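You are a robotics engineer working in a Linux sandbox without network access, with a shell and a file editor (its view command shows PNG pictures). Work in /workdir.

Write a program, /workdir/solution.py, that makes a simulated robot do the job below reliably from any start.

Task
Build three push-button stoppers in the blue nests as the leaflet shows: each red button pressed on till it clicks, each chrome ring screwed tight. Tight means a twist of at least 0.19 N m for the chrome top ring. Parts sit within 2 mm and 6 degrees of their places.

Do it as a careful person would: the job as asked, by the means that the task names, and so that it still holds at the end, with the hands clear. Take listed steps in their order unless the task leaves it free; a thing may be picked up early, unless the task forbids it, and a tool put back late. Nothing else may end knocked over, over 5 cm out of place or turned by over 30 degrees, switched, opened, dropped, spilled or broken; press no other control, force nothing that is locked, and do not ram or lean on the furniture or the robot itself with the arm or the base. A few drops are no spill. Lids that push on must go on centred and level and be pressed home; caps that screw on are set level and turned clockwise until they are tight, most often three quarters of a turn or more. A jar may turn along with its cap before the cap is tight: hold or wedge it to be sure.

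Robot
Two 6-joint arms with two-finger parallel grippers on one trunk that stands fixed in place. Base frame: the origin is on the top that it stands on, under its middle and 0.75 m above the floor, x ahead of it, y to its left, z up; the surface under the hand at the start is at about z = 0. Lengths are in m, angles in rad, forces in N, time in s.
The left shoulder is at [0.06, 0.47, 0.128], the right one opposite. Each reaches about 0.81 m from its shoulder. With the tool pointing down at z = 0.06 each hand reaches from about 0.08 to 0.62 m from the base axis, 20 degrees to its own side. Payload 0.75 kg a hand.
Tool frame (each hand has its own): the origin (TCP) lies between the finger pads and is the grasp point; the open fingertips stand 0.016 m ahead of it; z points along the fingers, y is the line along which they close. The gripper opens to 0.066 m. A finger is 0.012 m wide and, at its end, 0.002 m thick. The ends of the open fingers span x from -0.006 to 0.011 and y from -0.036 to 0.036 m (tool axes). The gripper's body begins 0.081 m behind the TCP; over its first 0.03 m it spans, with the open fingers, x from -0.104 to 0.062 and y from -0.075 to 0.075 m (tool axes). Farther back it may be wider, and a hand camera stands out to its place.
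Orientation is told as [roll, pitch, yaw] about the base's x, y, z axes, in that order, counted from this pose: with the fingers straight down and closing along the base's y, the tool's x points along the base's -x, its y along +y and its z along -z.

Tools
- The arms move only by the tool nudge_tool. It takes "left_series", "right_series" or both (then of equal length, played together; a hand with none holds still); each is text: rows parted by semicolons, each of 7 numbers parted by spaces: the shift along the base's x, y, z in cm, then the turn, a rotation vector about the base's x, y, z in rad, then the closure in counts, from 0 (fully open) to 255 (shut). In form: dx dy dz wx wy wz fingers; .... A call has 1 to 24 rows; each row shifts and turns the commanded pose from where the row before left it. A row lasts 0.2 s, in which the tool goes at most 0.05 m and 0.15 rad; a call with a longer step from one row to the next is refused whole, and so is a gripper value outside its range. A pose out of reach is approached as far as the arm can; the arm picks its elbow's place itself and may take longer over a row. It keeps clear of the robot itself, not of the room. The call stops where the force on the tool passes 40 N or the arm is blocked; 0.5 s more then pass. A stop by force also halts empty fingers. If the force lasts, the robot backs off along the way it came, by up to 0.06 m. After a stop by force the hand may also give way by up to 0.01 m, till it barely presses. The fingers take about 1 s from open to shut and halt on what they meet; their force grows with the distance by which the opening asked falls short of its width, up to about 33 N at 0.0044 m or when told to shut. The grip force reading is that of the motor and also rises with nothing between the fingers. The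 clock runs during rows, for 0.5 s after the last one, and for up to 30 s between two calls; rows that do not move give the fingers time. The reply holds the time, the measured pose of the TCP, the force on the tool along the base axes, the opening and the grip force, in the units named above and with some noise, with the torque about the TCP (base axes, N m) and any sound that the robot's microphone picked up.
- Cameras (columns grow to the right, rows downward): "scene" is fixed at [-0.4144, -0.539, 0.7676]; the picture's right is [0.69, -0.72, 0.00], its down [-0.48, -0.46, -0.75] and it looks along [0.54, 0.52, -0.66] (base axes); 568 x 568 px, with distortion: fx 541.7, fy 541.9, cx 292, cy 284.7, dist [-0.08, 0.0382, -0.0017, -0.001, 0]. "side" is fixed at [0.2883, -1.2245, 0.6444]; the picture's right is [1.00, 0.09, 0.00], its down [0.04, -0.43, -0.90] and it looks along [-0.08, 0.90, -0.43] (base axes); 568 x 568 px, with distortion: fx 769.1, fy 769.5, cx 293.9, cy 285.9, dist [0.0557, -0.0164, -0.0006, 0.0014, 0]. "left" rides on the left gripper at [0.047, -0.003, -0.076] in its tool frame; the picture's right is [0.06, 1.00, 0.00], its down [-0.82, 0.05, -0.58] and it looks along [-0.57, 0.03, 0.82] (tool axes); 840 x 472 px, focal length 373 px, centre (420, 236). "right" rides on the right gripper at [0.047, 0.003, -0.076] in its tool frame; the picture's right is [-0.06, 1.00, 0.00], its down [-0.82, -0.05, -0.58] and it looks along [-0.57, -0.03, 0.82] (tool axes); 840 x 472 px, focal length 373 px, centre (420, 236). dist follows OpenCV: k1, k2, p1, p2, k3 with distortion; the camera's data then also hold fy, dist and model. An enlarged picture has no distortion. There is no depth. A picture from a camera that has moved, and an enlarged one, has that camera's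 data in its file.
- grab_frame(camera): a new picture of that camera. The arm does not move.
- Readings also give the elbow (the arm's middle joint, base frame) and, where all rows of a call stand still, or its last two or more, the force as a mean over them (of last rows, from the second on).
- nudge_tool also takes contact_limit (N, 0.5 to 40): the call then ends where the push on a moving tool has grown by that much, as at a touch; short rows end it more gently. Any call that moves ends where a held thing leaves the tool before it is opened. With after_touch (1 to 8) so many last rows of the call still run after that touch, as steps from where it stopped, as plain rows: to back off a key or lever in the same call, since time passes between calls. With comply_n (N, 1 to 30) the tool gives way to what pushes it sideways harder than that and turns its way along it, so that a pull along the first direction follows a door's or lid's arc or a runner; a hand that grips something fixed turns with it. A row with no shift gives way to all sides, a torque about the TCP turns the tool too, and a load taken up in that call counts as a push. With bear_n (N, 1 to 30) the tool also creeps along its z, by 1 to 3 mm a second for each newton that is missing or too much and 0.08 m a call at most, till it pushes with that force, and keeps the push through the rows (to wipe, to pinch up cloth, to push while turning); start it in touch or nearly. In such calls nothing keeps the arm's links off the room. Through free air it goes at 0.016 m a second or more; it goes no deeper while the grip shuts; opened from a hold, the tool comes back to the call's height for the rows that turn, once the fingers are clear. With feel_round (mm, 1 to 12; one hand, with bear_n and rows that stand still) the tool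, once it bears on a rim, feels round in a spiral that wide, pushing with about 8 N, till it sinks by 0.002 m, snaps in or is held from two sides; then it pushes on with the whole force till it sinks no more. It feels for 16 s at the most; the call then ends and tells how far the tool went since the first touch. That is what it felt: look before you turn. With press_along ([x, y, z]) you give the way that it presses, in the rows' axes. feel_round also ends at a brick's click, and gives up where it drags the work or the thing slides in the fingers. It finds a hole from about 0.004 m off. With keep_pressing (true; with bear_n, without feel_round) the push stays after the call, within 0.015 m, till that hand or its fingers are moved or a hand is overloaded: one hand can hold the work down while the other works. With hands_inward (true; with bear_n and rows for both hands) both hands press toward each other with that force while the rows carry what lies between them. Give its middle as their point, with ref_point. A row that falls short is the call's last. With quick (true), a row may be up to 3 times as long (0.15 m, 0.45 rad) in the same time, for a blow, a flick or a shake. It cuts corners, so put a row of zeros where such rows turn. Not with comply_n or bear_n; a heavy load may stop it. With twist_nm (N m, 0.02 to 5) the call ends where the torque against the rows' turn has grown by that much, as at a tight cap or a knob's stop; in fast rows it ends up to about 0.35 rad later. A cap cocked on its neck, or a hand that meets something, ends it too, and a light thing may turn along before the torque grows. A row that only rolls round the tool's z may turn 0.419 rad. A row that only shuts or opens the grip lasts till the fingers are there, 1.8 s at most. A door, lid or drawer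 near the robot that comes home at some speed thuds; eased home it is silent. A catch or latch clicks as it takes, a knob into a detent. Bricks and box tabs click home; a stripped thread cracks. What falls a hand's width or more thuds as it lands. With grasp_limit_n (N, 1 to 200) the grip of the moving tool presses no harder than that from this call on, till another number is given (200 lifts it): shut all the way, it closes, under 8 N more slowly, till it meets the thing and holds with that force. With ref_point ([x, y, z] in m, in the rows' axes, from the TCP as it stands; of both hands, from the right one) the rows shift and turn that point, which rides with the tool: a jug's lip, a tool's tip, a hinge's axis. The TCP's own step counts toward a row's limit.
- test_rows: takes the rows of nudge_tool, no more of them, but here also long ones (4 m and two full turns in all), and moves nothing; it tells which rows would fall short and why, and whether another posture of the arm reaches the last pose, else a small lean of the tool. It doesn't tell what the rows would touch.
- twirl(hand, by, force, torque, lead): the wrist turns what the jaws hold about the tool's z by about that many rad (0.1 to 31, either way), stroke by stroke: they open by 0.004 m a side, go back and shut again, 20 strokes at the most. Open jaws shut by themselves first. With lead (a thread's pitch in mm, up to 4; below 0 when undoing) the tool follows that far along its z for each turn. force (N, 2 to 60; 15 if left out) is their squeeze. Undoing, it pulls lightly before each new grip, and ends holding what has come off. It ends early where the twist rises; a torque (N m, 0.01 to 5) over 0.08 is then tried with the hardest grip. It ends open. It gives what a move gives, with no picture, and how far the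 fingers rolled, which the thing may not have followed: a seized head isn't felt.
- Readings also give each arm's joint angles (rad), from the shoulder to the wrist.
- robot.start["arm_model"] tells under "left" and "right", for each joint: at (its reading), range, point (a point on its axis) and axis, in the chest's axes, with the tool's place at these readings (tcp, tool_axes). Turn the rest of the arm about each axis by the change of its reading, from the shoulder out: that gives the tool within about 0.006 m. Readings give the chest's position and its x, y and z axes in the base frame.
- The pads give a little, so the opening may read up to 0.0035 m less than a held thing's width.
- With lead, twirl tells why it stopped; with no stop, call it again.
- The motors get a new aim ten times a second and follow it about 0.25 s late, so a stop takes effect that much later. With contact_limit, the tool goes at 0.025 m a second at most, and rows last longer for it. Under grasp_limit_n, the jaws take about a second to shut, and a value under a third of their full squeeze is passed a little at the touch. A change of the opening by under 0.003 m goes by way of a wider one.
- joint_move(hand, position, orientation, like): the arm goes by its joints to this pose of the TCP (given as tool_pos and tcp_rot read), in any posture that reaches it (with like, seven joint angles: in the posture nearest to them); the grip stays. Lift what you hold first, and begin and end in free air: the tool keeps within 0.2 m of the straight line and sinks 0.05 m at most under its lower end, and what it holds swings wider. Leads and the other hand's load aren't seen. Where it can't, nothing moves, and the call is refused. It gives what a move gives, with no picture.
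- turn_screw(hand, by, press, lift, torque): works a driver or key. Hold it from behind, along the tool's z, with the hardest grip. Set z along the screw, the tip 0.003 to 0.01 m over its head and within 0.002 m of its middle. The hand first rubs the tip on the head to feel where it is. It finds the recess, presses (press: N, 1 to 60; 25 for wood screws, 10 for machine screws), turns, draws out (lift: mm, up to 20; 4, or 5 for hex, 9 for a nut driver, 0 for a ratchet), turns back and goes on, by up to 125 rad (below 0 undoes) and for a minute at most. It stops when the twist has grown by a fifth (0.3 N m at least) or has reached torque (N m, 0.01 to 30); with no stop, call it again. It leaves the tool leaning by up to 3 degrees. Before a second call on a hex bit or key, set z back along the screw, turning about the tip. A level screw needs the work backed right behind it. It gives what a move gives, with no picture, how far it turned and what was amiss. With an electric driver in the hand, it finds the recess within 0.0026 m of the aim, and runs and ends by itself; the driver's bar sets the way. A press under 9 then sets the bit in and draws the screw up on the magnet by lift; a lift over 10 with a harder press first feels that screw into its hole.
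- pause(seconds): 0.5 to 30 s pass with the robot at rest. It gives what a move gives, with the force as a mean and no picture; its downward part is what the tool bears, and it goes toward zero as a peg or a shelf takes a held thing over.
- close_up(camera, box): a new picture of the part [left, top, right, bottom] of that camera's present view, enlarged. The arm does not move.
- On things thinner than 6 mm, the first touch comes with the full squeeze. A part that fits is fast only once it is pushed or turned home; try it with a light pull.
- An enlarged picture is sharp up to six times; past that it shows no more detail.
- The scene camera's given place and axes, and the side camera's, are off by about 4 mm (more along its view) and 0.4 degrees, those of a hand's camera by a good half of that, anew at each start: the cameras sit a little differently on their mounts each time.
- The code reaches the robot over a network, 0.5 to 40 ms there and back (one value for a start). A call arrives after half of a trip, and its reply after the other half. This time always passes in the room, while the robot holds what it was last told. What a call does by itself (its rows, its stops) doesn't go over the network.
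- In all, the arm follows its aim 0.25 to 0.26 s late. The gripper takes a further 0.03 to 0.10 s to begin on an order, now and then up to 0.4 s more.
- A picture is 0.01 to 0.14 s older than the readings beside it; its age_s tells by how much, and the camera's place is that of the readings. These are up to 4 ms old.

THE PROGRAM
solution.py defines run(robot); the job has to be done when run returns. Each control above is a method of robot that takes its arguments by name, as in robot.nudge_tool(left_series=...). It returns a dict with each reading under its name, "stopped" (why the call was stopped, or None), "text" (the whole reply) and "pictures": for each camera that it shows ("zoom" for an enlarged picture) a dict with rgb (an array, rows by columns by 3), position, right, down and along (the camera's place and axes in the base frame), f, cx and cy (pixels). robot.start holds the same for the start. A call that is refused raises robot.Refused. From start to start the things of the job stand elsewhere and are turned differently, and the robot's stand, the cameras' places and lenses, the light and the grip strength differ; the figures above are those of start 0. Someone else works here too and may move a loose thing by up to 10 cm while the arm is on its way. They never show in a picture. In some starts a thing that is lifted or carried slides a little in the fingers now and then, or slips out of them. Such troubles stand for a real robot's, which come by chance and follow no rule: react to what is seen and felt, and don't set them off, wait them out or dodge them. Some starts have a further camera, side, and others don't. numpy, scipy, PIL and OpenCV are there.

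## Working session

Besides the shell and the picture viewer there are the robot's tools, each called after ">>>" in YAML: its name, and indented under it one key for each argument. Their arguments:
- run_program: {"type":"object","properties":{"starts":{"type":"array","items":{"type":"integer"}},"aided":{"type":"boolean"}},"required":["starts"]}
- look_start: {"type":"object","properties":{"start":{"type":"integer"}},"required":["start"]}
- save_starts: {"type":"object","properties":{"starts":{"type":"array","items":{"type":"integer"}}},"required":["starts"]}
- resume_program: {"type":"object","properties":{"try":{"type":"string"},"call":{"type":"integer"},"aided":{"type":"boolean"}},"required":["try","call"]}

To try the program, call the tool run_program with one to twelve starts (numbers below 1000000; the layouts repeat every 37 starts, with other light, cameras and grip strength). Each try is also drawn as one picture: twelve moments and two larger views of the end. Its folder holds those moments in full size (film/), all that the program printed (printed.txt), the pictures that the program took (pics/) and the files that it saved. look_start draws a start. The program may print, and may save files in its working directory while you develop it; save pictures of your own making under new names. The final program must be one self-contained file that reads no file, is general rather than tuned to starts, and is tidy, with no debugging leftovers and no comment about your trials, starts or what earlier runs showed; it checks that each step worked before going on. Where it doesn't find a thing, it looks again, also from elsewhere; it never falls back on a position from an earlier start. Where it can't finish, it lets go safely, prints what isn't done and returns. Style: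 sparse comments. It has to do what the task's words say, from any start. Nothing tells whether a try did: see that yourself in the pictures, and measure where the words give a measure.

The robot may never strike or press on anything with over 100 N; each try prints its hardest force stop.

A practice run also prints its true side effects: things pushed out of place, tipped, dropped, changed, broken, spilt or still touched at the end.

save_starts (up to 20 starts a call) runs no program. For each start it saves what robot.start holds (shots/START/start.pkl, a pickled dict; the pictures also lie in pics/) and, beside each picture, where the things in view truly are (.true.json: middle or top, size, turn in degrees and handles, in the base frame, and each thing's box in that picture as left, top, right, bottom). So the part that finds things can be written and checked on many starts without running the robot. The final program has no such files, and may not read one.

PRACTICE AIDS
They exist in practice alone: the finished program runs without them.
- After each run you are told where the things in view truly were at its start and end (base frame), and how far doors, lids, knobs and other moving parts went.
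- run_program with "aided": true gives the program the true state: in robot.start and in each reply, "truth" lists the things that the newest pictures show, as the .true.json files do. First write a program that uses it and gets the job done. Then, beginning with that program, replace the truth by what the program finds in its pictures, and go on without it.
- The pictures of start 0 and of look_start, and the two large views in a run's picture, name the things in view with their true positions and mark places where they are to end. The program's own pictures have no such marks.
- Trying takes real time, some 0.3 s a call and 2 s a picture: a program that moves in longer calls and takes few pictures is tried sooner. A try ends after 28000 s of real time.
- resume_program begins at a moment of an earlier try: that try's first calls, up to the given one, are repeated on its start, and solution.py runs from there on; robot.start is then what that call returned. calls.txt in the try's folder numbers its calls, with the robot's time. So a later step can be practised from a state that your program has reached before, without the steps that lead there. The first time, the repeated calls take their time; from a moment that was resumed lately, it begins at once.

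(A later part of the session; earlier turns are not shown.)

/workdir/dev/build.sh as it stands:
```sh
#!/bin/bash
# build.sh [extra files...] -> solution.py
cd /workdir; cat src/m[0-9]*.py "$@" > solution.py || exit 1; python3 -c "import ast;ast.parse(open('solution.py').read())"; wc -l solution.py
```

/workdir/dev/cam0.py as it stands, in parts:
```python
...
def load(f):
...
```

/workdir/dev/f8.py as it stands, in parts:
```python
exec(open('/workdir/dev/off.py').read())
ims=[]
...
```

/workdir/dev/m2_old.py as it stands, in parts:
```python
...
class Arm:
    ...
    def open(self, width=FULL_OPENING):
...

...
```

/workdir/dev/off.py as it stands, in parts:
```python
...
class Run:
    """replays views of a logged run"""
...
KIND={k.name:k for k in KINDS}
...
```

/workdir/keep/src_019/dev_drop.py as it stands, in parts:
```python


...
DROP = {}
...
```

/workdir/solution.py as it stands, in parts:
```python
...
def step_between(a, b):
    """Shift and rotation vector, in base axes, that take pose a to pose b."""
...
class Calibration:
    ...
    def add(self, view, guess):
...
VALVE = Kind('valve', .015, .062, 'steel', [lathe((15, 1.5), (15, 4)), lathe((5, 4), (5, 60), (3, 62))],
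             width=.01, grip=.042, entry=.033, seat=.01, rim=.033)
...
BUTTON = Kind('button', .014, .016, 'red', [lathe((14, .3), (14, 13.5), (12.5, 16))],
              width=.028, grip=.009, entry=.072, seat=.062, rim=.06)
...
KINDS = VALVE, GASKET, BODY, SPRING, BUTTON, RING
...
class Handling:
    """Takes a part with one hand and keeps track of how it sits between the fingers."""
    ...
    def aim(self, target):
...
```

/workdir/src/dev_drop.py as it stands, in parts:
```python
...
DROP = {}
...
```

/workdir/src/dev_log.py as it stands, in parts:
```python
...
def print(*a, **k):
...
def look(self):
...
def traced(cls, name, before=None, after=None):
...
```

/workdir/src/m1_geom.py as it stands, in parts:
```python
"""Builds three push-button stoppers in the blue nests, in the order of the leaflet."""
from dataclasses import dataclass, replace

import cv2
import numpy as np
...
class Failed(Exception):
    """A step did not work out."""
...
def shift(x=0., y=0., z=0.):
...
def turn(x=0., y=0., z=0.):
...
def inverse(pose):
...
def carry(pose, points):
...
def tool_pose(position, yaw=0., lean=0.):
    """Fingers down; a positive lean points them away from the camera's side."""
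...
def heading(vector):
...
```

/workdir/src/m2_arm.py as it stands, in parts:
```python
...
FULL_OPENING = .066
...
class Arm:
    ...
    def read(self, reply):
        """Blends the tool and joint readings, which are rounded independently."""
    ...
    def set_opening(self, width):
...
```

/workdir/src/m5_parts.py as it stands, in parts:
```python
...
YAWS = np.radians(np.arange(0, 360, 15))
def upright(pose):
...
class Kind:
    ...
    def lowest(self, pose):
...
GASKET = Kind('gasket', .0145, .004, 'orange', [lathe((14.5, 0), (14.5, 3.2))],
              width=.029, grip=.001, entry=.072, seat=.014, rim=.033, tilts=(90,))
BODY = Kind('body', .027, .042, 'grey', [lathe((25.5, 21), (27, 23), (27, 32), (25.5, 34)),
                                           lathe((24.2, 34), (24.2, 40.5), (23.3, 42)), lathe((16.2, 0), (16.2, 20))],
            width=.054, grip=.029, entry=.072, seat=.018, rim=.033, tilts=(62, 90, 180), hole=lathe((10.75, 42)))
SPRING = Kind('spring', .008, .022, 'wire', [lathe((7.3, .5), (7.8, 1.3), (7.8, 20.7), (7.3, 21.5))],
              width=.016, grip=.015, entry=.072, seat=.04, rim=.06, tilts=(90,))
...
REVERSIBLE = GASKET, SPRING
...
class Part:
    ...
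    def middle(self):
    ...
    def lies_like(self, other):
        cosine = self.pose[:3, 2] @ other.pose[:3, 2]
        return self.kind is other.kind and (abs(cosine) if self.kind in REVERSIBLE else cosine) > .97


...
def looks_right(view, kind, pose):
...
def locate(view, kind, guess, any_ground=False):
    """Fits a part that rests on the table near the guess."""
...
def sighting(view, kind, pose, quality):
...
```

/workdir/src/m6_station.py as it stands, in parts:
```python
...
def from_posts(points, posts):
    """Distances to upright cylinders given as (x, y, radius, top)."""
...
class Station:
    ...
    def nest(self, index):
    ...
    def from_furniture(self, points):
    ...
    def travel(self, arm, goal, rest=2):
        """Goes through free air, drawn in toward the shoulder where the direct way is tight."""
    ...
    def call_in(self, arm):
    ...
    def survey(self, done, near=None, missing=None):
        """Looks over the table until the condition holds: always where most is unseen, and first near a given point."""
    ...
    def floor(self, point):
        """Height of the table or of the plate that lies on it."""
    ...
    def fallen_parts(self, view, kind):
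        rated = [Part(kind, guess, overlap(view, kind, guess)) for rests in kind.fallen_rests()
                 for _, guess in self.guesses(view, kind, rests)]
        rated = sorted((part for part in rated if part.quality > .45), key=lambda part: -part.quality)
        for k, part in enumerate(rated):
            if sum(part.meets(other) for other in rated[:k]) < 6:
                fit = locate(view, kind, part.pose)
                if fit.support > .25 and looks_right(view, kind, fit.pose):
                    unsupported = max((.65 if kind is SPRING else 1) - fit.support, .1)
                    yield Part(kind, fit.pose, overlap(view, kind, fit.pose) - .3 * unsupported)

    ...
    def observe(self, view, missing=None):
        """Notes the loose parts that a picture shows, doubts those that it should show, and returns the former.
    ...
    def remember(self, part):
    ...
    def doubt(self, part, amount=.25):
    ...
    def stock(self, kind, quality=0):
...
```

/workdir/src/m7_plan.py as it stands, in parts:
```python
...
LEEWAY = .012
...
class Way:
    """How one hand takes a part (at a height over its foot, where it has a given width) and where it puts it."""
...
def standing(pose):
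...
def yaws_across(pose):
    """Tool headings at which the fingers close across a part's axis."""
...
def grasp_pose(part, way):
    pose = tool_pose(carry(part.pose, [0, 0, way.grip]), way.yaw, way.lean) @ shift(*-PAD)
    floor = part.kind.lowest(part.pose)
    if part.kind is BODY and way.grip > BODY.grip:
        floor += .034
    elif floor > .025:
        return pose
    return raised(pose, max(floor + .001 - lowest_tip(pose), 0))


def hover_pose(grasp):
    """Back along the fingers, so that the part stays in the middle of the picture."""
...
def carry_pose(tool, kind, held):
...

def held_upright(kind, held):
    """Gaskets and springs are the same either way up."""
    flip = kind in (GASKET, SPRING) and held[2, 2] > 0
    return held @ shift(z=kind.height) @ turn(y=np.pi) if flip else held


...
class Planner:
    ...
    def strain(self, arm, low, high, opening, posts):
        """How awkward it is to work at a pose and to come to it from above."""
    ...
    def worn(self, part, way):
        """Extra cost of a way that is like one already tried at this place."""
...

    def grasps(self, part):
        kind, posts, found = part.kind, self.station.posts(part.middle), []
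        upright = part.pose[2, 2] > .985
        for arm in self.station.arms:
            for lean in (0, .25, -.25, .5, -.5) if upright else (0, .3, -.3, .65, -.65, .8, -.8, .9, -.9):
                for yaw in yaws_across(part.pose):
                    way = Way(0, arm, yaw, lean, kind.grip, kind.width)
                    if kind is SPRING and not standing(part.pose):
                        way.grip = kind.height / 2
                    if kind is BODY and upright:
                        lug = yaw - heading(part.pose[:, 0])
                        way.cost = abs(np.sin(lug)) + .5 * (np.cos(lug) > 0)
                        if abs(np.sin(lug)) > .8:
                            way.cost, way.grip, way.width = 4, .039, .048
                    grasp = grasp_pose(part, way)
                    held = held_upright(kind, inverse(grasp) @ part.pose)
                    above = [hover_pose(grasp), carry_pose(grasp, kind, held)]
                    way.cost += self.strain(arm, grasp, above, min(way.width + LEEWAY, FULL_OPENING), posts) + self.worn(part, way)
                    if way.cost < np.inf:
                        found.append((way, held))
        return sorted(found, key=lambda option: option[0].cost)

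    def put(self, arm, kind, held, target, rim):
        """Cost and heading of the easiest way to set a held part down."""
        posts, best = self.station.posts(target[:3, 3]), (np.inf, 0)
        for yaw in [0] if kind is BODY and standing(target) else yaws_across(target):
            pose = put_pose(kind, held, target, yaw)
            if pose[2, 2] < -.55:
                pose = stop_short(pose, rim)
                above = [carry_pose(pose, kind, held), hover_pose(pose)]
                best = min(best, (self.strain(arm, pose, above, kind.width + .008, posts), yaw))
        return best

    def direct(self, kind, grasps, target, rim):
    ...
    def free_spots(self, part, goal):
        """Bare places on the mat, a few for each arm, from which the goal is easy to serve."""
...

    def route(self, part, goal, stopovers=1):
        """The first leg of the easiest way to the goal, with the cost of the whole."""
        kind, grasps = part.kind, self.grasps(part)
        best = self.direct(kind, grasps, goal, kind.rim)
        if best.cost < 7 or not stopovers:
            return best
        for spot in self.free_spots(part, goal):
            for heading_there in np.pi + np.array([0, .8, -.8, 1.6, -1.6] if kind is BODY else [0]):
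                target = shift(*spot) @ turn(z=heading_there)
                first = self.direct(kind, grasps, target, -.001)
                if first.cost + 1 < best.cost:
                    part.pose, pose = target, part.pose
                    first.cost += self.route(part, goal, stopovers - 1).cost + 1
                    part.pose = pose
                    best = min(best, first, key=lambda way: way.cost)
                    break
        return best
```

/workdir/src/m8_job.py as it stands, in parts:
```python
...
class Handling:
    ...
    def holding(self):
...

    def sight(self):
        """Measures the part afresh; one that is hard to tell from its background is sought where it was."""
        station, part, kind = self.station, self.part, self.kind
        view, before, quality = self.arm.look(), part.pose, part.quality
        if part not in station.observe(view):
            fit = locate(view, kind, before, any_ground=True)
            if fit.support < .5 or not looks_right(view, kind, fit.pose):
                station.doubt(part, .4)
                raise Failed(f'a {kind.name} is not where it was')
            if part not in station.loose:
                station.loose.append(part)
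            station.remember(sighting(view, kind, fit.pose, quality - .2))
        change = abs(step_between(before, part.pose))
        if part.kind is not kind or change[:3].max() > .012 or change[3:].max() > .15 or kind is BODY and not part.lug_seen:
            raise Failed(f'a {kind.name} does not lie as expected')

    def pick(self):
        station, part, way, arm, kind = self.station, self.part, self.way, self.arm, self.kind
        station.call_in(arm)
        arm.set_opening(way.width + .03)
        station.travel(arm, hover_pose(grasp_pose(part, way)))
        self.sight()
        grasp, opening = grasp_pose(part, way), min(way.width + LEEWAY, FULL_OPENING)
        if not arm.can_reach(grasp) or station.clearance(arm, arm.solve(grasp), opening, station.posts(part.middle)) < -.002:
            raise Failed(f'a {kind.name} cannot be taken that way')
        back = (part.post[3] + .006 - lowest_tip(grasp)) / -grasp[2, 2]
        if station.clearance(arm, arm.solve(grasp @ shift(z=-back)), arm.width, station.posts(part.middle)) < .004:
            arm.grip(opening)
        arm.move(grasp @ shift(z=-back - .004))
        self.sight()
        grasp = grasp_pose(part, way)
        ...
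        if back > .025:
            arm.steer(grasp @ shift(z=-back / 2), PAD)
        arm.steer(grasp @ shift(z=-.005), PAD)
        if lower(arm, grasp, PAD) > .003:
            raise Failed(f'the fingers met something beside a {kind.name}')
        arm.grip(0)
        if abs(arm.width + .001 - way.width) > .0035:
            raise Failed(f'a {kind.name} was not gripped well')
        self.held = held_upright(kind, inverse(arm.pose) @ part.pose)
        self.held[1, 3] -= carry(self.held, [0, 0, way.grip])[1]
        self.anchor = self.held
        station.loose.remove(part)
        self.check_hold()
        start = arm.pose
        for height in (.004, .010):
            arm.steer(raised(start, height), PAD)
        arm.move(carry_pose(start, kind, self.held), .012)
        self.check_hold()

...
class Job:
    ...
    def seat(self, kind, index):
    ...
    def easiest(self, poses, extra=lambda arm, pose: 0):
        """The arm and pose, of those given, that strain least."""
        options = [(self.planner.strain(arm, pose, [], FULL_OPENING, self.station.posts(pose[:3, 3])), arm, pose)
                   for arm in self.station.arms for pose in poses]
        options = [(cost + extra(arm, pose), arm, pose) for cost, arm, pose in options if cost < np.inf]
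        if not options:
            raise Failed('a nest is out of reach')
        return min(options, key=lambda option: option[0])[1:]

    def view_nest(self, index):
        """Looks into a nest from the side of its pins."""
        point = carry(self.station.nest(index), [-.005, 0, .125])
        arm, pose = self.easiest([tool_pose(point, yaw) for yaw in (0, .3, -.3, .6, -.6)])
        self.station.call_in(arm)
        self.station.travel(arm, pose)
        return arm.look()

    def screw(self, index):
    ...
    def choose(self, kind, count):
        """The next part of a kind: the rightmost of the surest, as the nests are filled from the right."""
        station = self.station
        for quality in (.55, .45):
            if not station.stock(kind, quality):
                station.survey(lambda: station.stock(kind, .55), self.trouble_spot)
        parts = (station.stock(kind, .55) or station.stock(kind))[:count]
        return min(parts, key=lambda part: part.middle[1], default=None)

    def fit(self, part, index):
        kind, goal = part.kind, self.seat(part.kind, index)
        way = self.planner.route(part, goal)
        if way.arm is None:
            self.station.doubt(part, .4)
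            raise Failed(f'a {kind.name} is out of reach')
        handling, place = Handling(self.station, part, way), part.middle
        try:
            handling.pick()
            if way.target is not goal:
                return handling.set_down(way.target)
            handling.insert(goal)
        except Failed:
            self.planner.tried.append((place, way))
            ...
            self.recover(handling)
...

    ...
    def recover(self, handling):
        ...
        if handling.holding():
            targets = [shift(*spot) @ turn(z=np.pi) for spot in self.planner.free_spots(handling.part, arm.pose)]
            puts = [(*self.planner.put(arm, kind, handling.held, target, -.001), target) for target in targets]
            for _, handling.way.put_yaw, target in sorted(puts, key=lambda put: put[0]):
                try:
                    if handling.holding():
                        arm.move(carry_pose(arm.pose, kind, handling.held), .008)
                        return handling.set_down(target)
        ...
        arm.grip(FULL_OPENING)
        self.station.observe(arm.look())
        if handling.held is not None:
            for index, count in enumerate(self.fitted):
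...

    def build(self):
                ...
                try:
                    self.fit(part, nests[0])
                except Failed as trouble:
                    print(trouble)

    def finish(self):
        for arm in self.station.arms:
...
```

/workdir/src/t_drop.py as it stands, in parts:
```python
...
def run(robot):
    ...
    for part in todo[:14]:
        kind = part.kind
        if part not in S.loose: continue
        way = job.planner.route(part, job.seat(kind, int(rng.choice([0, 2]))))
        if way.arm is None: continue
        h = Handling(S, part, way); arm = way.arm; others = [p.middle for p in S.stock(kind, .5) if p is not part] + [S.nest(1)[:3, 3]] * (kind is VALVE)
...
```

View /workdir/v/m.png

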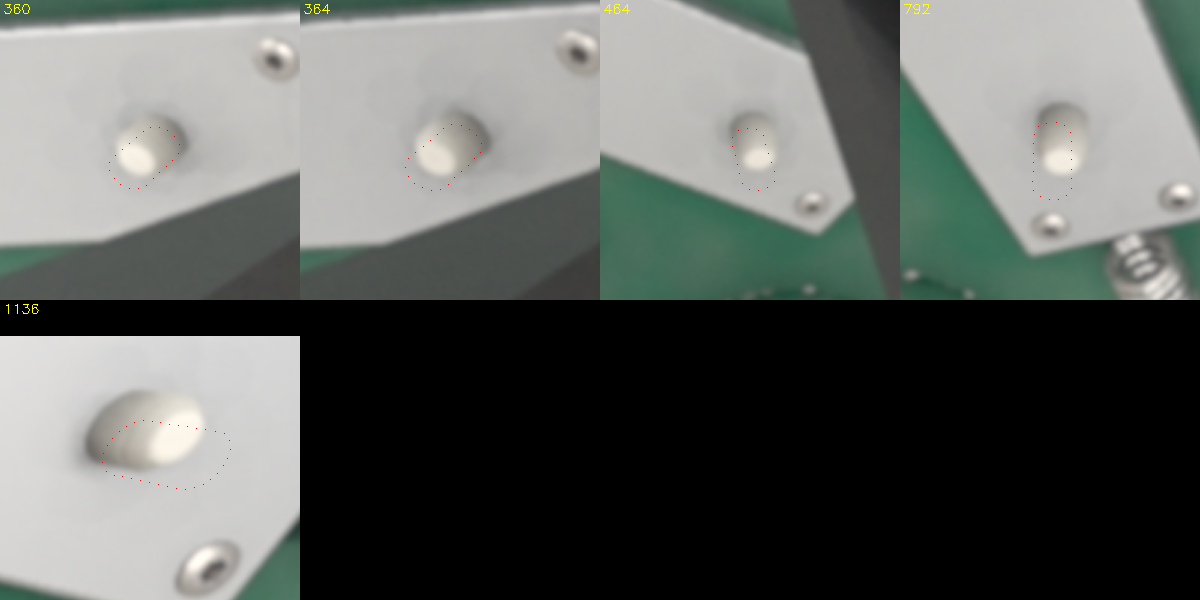

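```bash
cd /workdir; python3 - <<'E'
p='src/m6_station.py'; s=open(p).read()
s=s.replace("for part in rated if part.quality > .45)","for part in rated if part.quality > .35)").replace("if fit.support > .25 and looks_right","if fit.support > .15 and looks_right")
open(p,'w').write(s)

p='src/m7_plan.py'; s=open(p).read()
s=s.replace('''def held_upright(kind, held):
    """Gaskets and springs are the same either way up."""
    flip = kind in (GASKET, SPRING) and held[2, 2] > 0
    return held @ shift(z=kind.height) @ turn(y=np.pi) if flip else held
''','''def gripped(part, way, tool):
    """A part's pose in the tool frame once the fingers have squared and centred it."""
    held = inverse(tool) @ part.pose @ shift(z=way.grip)
    held[:3, :3] = turn(*np.cross(held[:3, 2], held[:3, 2] * [1, 0, 1]))[:3, :3] @ held[:3, :3]
    held[1, 3] = 0
    flip = part.kind in REVERSIBLE and held[2, 2] > 0
    return held @ (shift(z=part.kind.height - way.grip) @ turn(y=np.pi) if flip else shift(z=-way.grip))
''')
a=s.index("    def grasps(self, part):"); b=s.index("    def put(self")
s=s[:a]+'''    def ways(self, part):
        """Springs are held at the middle when they lie, bodies beside the lug, above it or, upside down, by the neck."""
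        kind, leans = part.kind, (0, .25, -.25, .5, -.5) if upright(part.pose) else (0, .4, -.4, .7, -.7, .8, -.8, .9, -.9)
        for arm, lean, yaw in product(self.station.arms, leans, yaws_across(part.pose)):
            way, lug = Way(0, arm, yaw, lean, kind.grip, kind.width), yaw - heading(part.pose[:, 0])
            if kind is SPRING and not standing(part.pose):
                way.grip = kind.height / 2
            elif kind is BODY and upright(part.pose):
                way.cost = abs(np.sin(lug)) + .5 * (np.cos(lug) > 0)
                if abs(np.sin(lug)) > .8:
                    way.cost, way.grip, way.width = 4, .039, .048
            elif kind is BODY and standing(part.pose):
                way.grip, way.width = .008, .0325
            yield way

    def grasps(self, part):
        station, posts, found = self.station, self.station.posts(part.middle), []
        for way in self.ways(part):
            grasp, opening = grasp_pose(part, way), min(way.width + LEEWAY, FULL_OPENING)
            held = gripped(part, way, grasp)
            way.cost += self.strain(way.arm, grasp, [hover_pose(grasp), carry_pose(grasp, part.kind, held)], opening, posts)
            if way.cost < np.inf:
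                tips = carry(grasp, [[x, y, .016] for x in (-.003, .01) for y in (-opening / 2, opening / 2)])
                way.cost += self.worn(part, way) + 3 * any(station.floor(tip) > tip[2] for tip in tips)
                found.append((way, held))
        return sorted(found, key=lambda option: option[0].cost)

'''+s[b:]
s=s.replace("    if part.kind is BODY and way.grip > BODY.grip:\n        floor += .034\n","    if part.kind is BODY and way.grip > BODY.grip:\n        floor += .034\n")
s=s.replace('''    def route(self, part, goal, stopovers=1):
        """The first leg of the easiest way to the goal, with the cost of the whole."""
        kind, grasps = part.kind, self.grasps(part)
''','''    def righting(self, part, goal):
        """A move that stands a fallen part on a free spot or, failing that, lays it where this can be done."""
        kind, grasps, spots = part.kind, self.grasps(part), self.free_spots(part, goal)
        for tilt in (0, min(kind.tilts, key=lambda tilt: abs(tilt - 90))):
            targets = [shift(*spot) @ kind.rest(tilt, yaw) for spot in spots for yaw in (YAWS[::3] if tilt or kind is BODY else [0])]
            ways = [way for way in (self.direct(kind, grasps, target, -.001) for target in targets) if way.arm]
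            for way in ways if tilt else []:
                way.cost += min((onward.cost for onward, held in self.grasps(Part(kind, way.target)) if held[2, 2] < -.6), default=99)
            if ways:
                return min(ways, key=lambda way: way.cost)
        return Way()

    def route(self, part, goal, stopovers=1):
        """The first leg of the easiest way to the goal, with the cost of the whole."""
        if not upright(part.pose):
            return self.righting(part, goal)
        kind, grasps = part.kind, self.grasps(part)
''')
open(p,'w').write(s)
p='src/m1_geom.py'; s=open(p).read(); s=s.replace("from dataclasses import dataclass, replace\n","from dataclasses import dataclass, replace\nfrom itertools import product\n"); open(p,'w').write(s)

p='src/m8_job.py'; s=open(p).read()
a=s.index("    def sight(self):"); b=s.index("        grasp, opening = grasp_pose(part, way), min(")
s=s[:a]+'''    def sight(self):
        """Measures the part afresh; one that is hard to tell from its background is sought where it was."""
        station, part, kind = self.station, self.part, self.kind
        view, before = self.arm.look(), replace(part)
        if not upright(part.pose):
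            fit = locate(view, kind, part.pose, any_ground=True)
            part.pose = fit.pose if fit.support > .4 else part.pose
        elif part not in station.observe(view):
            fit = locate(view, kind, before.pose, any_ground=True)
            if fit.support < .5 or not looks_right(view, kind, fit.pose):
                station.doubt(part, .4)
                raise Failed(f'a {kind.name} is not where it was')
            if part not in station.loose:
                station.loose.append(part)
            station.remember(sighting(view, kind, fit.pose, before.quality - .2))
        lug_lost = kind is BODY and upright(part.pose) and not (part.lug_seen and part.pose[:, 0] @ before.pose[:, 0] > .985)
        if not part.lies_like(before) or lug_lost:
            raise Failed(f'a {kind.name} does not lie as expected')

    def pick(self):
        station, part, way, arm, kind = self.station, self.part, self.way, self.arm, self.kind
        station.call_in(arm)
        arm.set_opening(way.width + .03)
        station.travel(arm, hover_pose(grasp_pose(part, way)))
        self.sight()
'''+s[b:]
s=s.replace('''        self.held = held_upright(kind, inverse(arm.pose) @ part.pose)
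        self.held[1, 3] -= carry(self.held, [0, 0, way.grip])[1]
        self.anchor = self.held
''','''        self.held = self.anchor = gripped(part, way, arm.pose)
''')
s=s.replace('''    def view_nest(self, index):
        """Looks into a nest from the side of its pins."""
        point = carry(self.station.nest(index), [-.005, 0, .125])
        arm, pose = self.easiest([tool_pose(point, yaw) for yaw in (0, .3, -.3, .6, -.6)])
        self.station.call_in(arm)
        self.station.travel(arm, pose)
        return arm.look()
''','''    def view_from(self, poses):
        arm, pose = self.easiest(poses)
        self.station.call_in(arm)
        arm.set_opening(FULL_OPENING)
        self.station.travel(arm, pose)
        return arm.look()

    def view_nest(self, index):
        """Looks into a nest from the side of its pins."""
        point = carry(self.station.nest(index), [-.005, 0, .125])
        return self.view_from([tool_pose(point, yaw) for yaw in (0, .3, -.3, .6, -.6)])

    def examine(self, part):
        """How a fallen part lies is only plain from above."""
        poses = [tool_pose(part.middle, yaw, lean) @ shift(z=-.11) for yaw in YAWS[::2] for lean in (0, .3, -.3)]
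        if part not in self.station.observe(self.view_from(poses), part.kind):
            raise Failed(f'a {part.kind.name} is not where it was')
''')
s=s.replace("raise Failed('a nest is out of reach')","raise Failed('a place is out of reach')")
s=s.replace("station.survey(lambda: station.stock(kind, .55), self.trouble_spot)","station.survey(lambda: station.stock(kind, .55), self.trouble_spot, kind)")
s=s.replace('''    def fit(self, part, index):
        kind, goal = part.kind, self.seat(part.kind, index)
''','''    def fit(self, part, index):
        if not upright(part.pose):
            self.examine(part)
        kind, goal = part.kind, self.seat(part.kind, index)
''')
s=s.replace("        self.station.observe(arm.look())\n        if handling.held","        self.station.observe(arm.look(), kind)\n        if handling.held")
s=s.replace('''            targets = [shift(*spot) @ turn(z=np.pi) for spot in self.planner.free_spots(handling.part, arm.pose)]
            puts = [(*self.planner.put(arm, kind, handling.held, target, -.001), target) for target in targets]
            for _, handling.way.put_yaw, target in sorted(puts, key=lambda put: put[0]):
                try:
                    if handling.holding():
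''','''            as_found = handling.part.pose.copy()
            as_found[:3, 3] -= [*handling.part.middle[:2], kind.lowest(as_found)]
            targets = [shift(*spot) @ rest for spot in self.planner.free_spots(handling.part, arm.pose)
                       for rest in (turn(z=np.pi), as_found)]
            puts = [(*self.planner.put(arm, kind, handling.held, target, -.001), target) for target in targets]
            for cost, handling.way.put_yaw, target in sorted(puts, key=lambda put: put[0]):
                try:
                    if handling.holding() and cost < np.inf:
''')
open(p,'w').write(s)
p='src/m5_parts.py'; s=open(p).read()
s=s.replace("        return self.kind is other.kind and (abs(cosine) if self.kind in REVERSIBLE else cosine) > .97\n","""        aligned = (abs(cosine) if self.kind in REVERSIBLE else cosine) > .97
        return aligned and self.kind is other.kind and abs(self.middle - other.middle).max() < .012
""")
open(p,'w').write(s)
E
grep -n "held_upright\|\.top\b" src/*.py dev/*.py | head; cat dev/pl.py | head -30; cat src/dev_state.py | cut -c1-200 | head -20; cat dev/rs.py
```

```text
src/t_asm.py:60:        low = at_height(goal, p.top + .008 + FINGERTIP)
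from off import *
import time
for r in sys.argv[1:]:
    R=Run(r); S=R.S; P=Planner(S); S.leaflet=(-.22,.22)
    S.loose=[Part(kind_of(o),shift(*o['centre'][:2],o['foot_top_z'][0])@turn(z=np.radians(o["yaw"]-90)),1,True) for o in R.truth.values()]
    print(r,S.jig[:2,3]*1000)
    for kind in KINDS:
        for i,p in enumerate(sorted(S.stock(kind),key=lambda p:p.middle[1])):
            t=time.time(); G=S.nest(i)@shift(z=kind.seat)@turn(z=np.pi); w=P.route(p,G)
            print('  ',kind.name,(p.middle[:2]*1000).round(),i,round(w.cost,1),w.arm and (w.arm.name,round(np.degrees(w.yaw)),round(np.degrees(w.put_yaw)),w.lean),'' if w.target is G or w.target is None else w.target[:2,3]*1000,round(time.time()-t,1))
            S.loose.remove(p)


SAVED = {'state': {'fitted': [6, 5, 2], 'stems': ('A', [[-0.00046396348858707137, -0.0007038623517429676, 0.0], [0.0006377127894864887, 0.00027053696491071214, 0.0], [-0.0007818241148980776, 0.0002003
def unplain(x):
    if isinstance(x,tuple): return np.array(x[1])
    if isinstance(x,dict): return {k:unplain(v) for k,v in x.items()}
    return [unplain(v) for v in x] if isinstance(x,list) else x
def restored(robot):
    d=unplain(SAVED); r=robot.pause(seconds=.5)
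    pic=dict(rgb=np.ones((472,840,3)),right=[1,0,0],down=[0,1,0],along=[0,0,1],position=[0,0,0])
    robot.start=dict(r,pictures={h:pic for h in SHOULDER}); job=Job(robot); S=job.station
    S.jig,S.leaflet=d['cal']['jig'],d['cal']['leaflet']
    for a in S.arms:
        a.stated_mount,a.white_balance=d['arms'][a.name]; a.offset,a.mount,a.base=d['cal']['arms'][a.name]; a.slack,a.closure=d['state']['arms'][a.name]
    job.fitted,job.stems=d['state']['fitted'],d['state']['stems']
    S.loose=[Part([k for k in KINDS if k.name==n][0],p,q) for n,p,q in d['state']['loose']]
    note('cal',**d['cal'])
    return job
# rs.py run call : writes src/dev_state.py with the job's state at the last logged state at or before that call
import sys; sys.path.insert(0,'/workdir/dev')
from off import *
import base64,zlib
R=Run(sys.argv[1]); call=int(sys.argv[2]); n=-1
for l in R.log:
    if l[0]!='note': n+=1
    elif n<=call and 'state' in l[2]: st=l[2]['state']; at=n
    elif l[1]=='cal': cal=l[2]
print('state from call',at)
d=dict(state=st,cal=cal,arms={a.name:(a.stated_mount,a.white_balance) for a in R.S.arms})
def plain(x):
    if isinstance(x,np.ndarray): return ('A',x.tolist())
    if isinstance(x,dict): return {k:plain(v) for k,v in x.items()}
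    if isinstance(x,(list,tuple)): return [plain(v) for v in x]
    return x.item() if isinstance(x,np.generic) else x
open('/workdir/src/dev_state.py','w').write('\n\nSAVED = '+repr(plain(d))+'''
def unplain(x):
    if isinstance(x,tuple): return np.array(x[1])
    if isinstance(x,dict): return {k:unplain(v) for k,v in x.items()}
    return [unplain(v) for v in x] if isinstance(x,list) else x
def restored(robot):
    d=unplain(SAVED); r=robot.pause(seconds=.5)
    pic=dict(rgb=np.ones((472,840,3)),right=[1,0,0],down=[0,1,0],along=[0,0,1],position=[0,0,0])
    robot.start=dict(r,pictures={h:pic for h in SHOULDER}); job=Job(robot); S=job.station
    S.jig,S.leaflet=d['cal']['jig'],d['cal']['leaflet']
    for a in S.arms:
        a.stated_mount,a.white_balance=d['arms'][a.name]; a.offset,a.mount,a.base=d['cal']['arms'][a.name]; a.slack,a.closure=d['state']['arms'][a.name]
    job.fitted[:],job.stems=d['state']['fitted'],d['state']['stems']
    S.loose=[Part([k for k in KINDS if k.name==n][0],*x) for n,*x in d['state']['loose']]
    note('cal',**d['cal'])
    return job
''')
```

```bash
cd /workdir; python3 - <<'E'
p='src/m8_job.py'; s=open(p).read()
s=s.replace('''        if part not in self.station.observe(self.view_from(poses), part.kind):
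            raise Failed(f'a {part.kind.name} is not where it was')
''','''        kind = part.kind
        if part not in self.station.observe(self.view_from(poses), kind) or part.kind is not kind:
            raise Failed(f'a {kind.name} is not where it was')
''')
s=s.replace('''                    self.fit(part, nests[0])
                except Failed as trouble:
                    print(trouble)
''','''                    self.fit(part, nests[0])
                except Failed as trouble:
                    print(trouble)
                    station.doubt(part, .1)
''')
open(p,'w').write(s)
E
cat > dev/pl2.py <<'E'
exec(open('/workdir/dev/off.py').read())
import time
from multiprocessing import Pool
def case(seed):
    rng=np.random.default_rng(seed); R=Run(f'018_start{8+seed%12}'); S=R.S; P=Planner(S)
    kind=[VALVE,GASKET,BODY,SPRING,BUTTON][seed%5]; level=KINDS.index(kind)
    st=[l[2] for l in R.log if l[:2]==('note','fit') and l[2]['kind']==kind.name][0]['state']
    S.fitted[:]=st['fitted']; S.loose=[Part(KIND[n],*x) for n,*x in st['loose']]
    old=S.stock(kind)[0]; S.loose.remove(old); G=S.nest(0)@shift(z=kind.seat)@turn(z=np.pi)
    while True:
        xy=old.middle+(G[:3,3]-old.middle)*rng.uniform()+rng.normal(0,.05,3); xy[2]=0
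        if from_posts(xy[None],S.posts()).min()>.03 and S.from_furniture(xy[None])[0]>.03: break
    tilt=rng.choice(kind.tilts); p=Part(kind,shift(*xy[:2],S.floor(xy))@kind.rest(tilt,rng.uniform(0,7)),1); S.loose.append(p)
    s=f'{kind.name} {tilt} at {(xy[:2]*1000).round()}'
    for leg in range(6):
        t=time.time(); w=P.route(p,G)
        if w.arm is None: s+=' STUCK'; break
        s+=f' | {w.arm.name[0]} c{w.cost:.0f} l{w.lean}'
        if w.target is G: s+=' goal'; break
        p.pose=w.target; s+=f' ->{np.degrees(np.arccos(w.target[2,2])):.0f} {time.time()-t:.0f}s'
    return s
for s in sorted(Pool(2).map(case,range(int(sys.argv[1])))): print(s)
E
time python3 dev/pl2.py 40
```

```text
body 62 at [185. -33.] | l c4 l0.4 ->0 2s | l c7 l-0.25 goal
body 62 at [288. 256.] | l c4 l0.4 ->0 1s | l c7 l-0.25 goal
body 90 at [ 203. -207.] | r c6 l-0.7 ->0 1s | r c1 l0 goal
body 90 at [142. 156.] | l c7 l0.9 ->0 1s | l c4 l0 ->0 4s | r c1 l0 goal
body 90 at [380.  79.] | l c5 l0 ->90 2s | l c5 l-0.7 ->0 2s | r c1 l0 goal
body 90 at [382. 426.] | l c3 l0 ->90 2s | l c5 l-0.7 ->0 1s | l c2 l0 goal
body 90 at [406.   4.] | r c7 l0.9 ->0 1s | r c1 l0 goal
body 90 at [407. 396.] | l c3 l0 ->90 2s | r c6 l-0.7 ->0 1s | r c1 l0 goal
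button 180 at [  26. -130.] | r c9 l-0.7 ->88 3s | r c6 l-0.7 ->0 1s | r c0 l0 goal
button 180 at [ 275. -176.] | r c9 l-0.7 ->88 3s | r c7 l0.8 ->0 1s | r c0 l0 goal
button 180 at [ 296. -252.] | r c8 l-0.7 ->88 3s | l c5 l-0.7 ->0 1s | r c0 l0 goal
button 180 at [ 393. -155.] | r c8 l-0.7 ->88 3s | r c5 l-0.7 ->0 2s | r c3 l0.5 goal
button 88 at [ 242. -294.] | r c6 l-0.7 ->0 1s | r c4 l0.5 goal
button 88 at [ 288. -302.] | r c3 l0 ->88 2s | r c5 l-0.7 ->0 1s | r c2 l0 goal
button 88 at [ 289. -195.] | r c7 l-0.8 ->0 1s | r c3 l0.25 goal
button 88 at [81. 81.] | l c5 l0.9 ->0 1s | l c4 l0.5 goal
gasket 90 at [ 359. -140.] | r c6 l-0.8 ->0 1s | r c3 l0.25 goal
gasket 90 at [242. 216.] | l c3 l0 ->90 2s | l c6 l-0.7 ->0 1s | l c1 l0 goal
gasket 90 at [270.  16.] STUCK
gasket 90 at [353. 161.] | l c3 l0 ->90 3s | l c6 l-0.7 ->0 2s | r c1 l0 goal
gasket 90 at [370. 176.] | l c3 l0 ->90 3s | l c6 l-0.7 ->0 2s | r c3 l0.25 goal
gasket 90 at [381. 129.] | l c3 l0 ->90 2s | r c6 l0.9 ->0 2s | r c1 l0 goal
gasket 90 at [430. 378.] | l c6 l-0.7 ->0 1s | r c1 l0 goal
gasket 90 at [435.  30.] | r c9 l0.8 ->0 1s | r c0 l0 goal
spring 90 at [ 173. -217.] | r c6 l-0.7 ->0 1s | r c0 l0 goal
spring 90 at [ 264. -274.] | r c6 l-0.7 ->0 1s | l c4 l0.5 goal
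spring 90 at [ 273. -277.] | r c6 l-0.7 ->0 1s | r c3 l0.5 goal
spring 90 at [ 311. -180.] | r c6 l-0.7 ->0 1s | l c4 l0.5 goal
spring 90 at [ 377. -181.] | r c6 l-0.7 ->0 1s | r c0 l0 goal
spring 90 at [ 423. -335.] | r c8 l-0.7 ->0 1s | l c4 l0.5 goal
spring 90 at [ 498. -309.] | r c8 l-0.7 ->0 1s | r c3 l0.5 goal
spring 90 at [193. -50.] | r c6 l-0.7 ->0 1s | r c1 l0 goal
valve 100 at [272. 127.] | l c18 l0.4 ->100 2s | l c8 l-0.8 ->0 1s | l c1 l0 goal
valve 100 at [359. 147.] | l c9 l0 ->100 2s | l c8 l-0.8 ->0 1s | r c0 l0 goal
valve 100 at [368. 151.] | l c10 l0 ->100 3s | r c8 l-0.8 ->0 1s | r c0 l0 goal
valve 100 at [369. -13.] | r c10 l0 ->100 3s | r c8 l-0.8 ->0 1s | l c2 l0.25 goal
valve 100 at [377. -91.] | r c11 l-0.8 ->0 1s | r c0 l0 goal
valve 100 at [418.  69.] | l c9 l0 ->100 4s | r c8 l-0.8 ->0 1s | l c4 l0.5 goal
valve 100 at [448. 178.] | l c7 l0 ->100 2s | l c8 l-0.8 ->0 1s | r c3 l0.25 goal
valve 100 at [531. 317.] STUCK
real	1m0.181s
user	1m49.520s
sys	0m0.269s
```

```bash
cd /workdir; sed -i 's/flip = part.kind in REVERSIBLE and held\[2, 2\] > 0$/flip = part.kind in REVERSIBLE and held[2, 2] > .15/' src/m7_plan.py; cat > dev/s1.py <<'E'
import pickle,glob,sys,numpy as np
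for d in sorted(glob.glob('runs/015_start*')+glob.glob('runs/018_start*')+glob.glob('runs/019_start*')):
    L=pickle.load(open(d+'/log.pkl','rb')); out=[]; k=0; npick=0; t=0
    for l in L:
        if l[0]!='note': t=l[2].get('time_s',t); continue
        if l[1]=='pick': k=0; npick+=1
        if l[1]=='hold':
            dd=l[2].get('d')
            if dd is not None and np.linalg.norm(dd[:3])>.0028 and k>0: out.append(f"{npick}:{l[2]['kind']}@{k} {np.round(dd[:3]*1000).astype(int).tolist()}")
            k+=1
        if l[1]=='print' and 'slipped' in l[2]['text']: out.append(f'{npick}:SLIP@{k}')
    print(d[5:],npick,'; '.join(out))
E
python3 dev/s1.py | cut -c1-260
```

```text
015_start0 24 
015_start1 21 
015_start2 19 
015_start3 19 
015_start4 20 
015_start5 20 
015_start6 21 
015_start7 25 
018_start10 18 1:valve@6 [-1, 0, 3]; 12:spring@2 [5, 0, -8]
018_start11 20 6:gasket@1 [-4, 0, 1]; 12:spring@1 [-1, 0, 3]
018_start12 20 1:valve@1 [2, 0, -3]
018_start13 25 9:gasket@1 [-2, 0, 1]; 12:body@1 [-1, 0, 6]; 16:spring@2 [-2, 0, 2]
018_start14 22 18:button@1 [2, 0, -2]; 18:button@2 [-2, 0, 3]
018_start15 20 8:body@2 [1, 0, 4]; 20:ring@1 [0, 0, 5]
018_start16 20 8:body@1 [-1, 0, 9]
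018_start17 21 13:spring@2 [2, 1, -2]
018_start18 33 
018_start19 21 15:spring@2 [1, 0, -3]; 17:button@1 [-2, 0, 5]; 17:button@2 [1, 0, -5]
018_start8 19 
018_start9 22 19:button@2 [2, 0, 3]
019_start0 15 3:valve@1 [1, 0, -2]
019_start12 14 
019_start14 15 
019_start16 15 
019_start19 15 2:spring@1 [-1, 0, 3]; 14:valve@1 [2, 0, -3]
019_start3 15 
019_start5 14 
019_start9 15 
```

```bash
cd /workdir; cat > src/dev_fault.py <<'E'


# ---- fault injection: one drop of each kind on the way to a nest
DROPPED = set()
_bring = Handling.bring
def bring(self, target, height):
    DROP.clear()
    if self.kind not in DROPPED and upright(self.part.pose):
        DROPPED.add(self.kind); rng = np.random.default_rng(int(abs(self.arm.q).sum() * 1e7))
        rows = np.linalg.norm(step_between(self.arm.pose, carry_pose(self.aim(target), self.kind, self.held))[:3]) / .036
        DROP[self.arm.name] = int(rng.uniform(0, rows + 2))
    try: return _bring(self, target, height)
    finally: DROP.clear()
Handling.bring = bring
traced(Job, 'examine', lambda j, p: dict(kind=p.kind.name, at=p.middle, tilt=np.degrees(np.arccos(np.clip(p.pose[2, 2], -1, 1))) * 1e-3), lambda j, r, p: dict(at=p.middle, tilt=np.degrees(np.arccos(np.clip(p.pose[2, 2], -1, 1))) * 1e-3, q=p.quality))
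E
dev/build.sh src/dev_log.py src/dev_drop.py src/dev_fault.py; python3 -m pyflakes solution.py 2>&1 | head
```

```text
1758 solution.py
python3.13: No module named pyflakes
```

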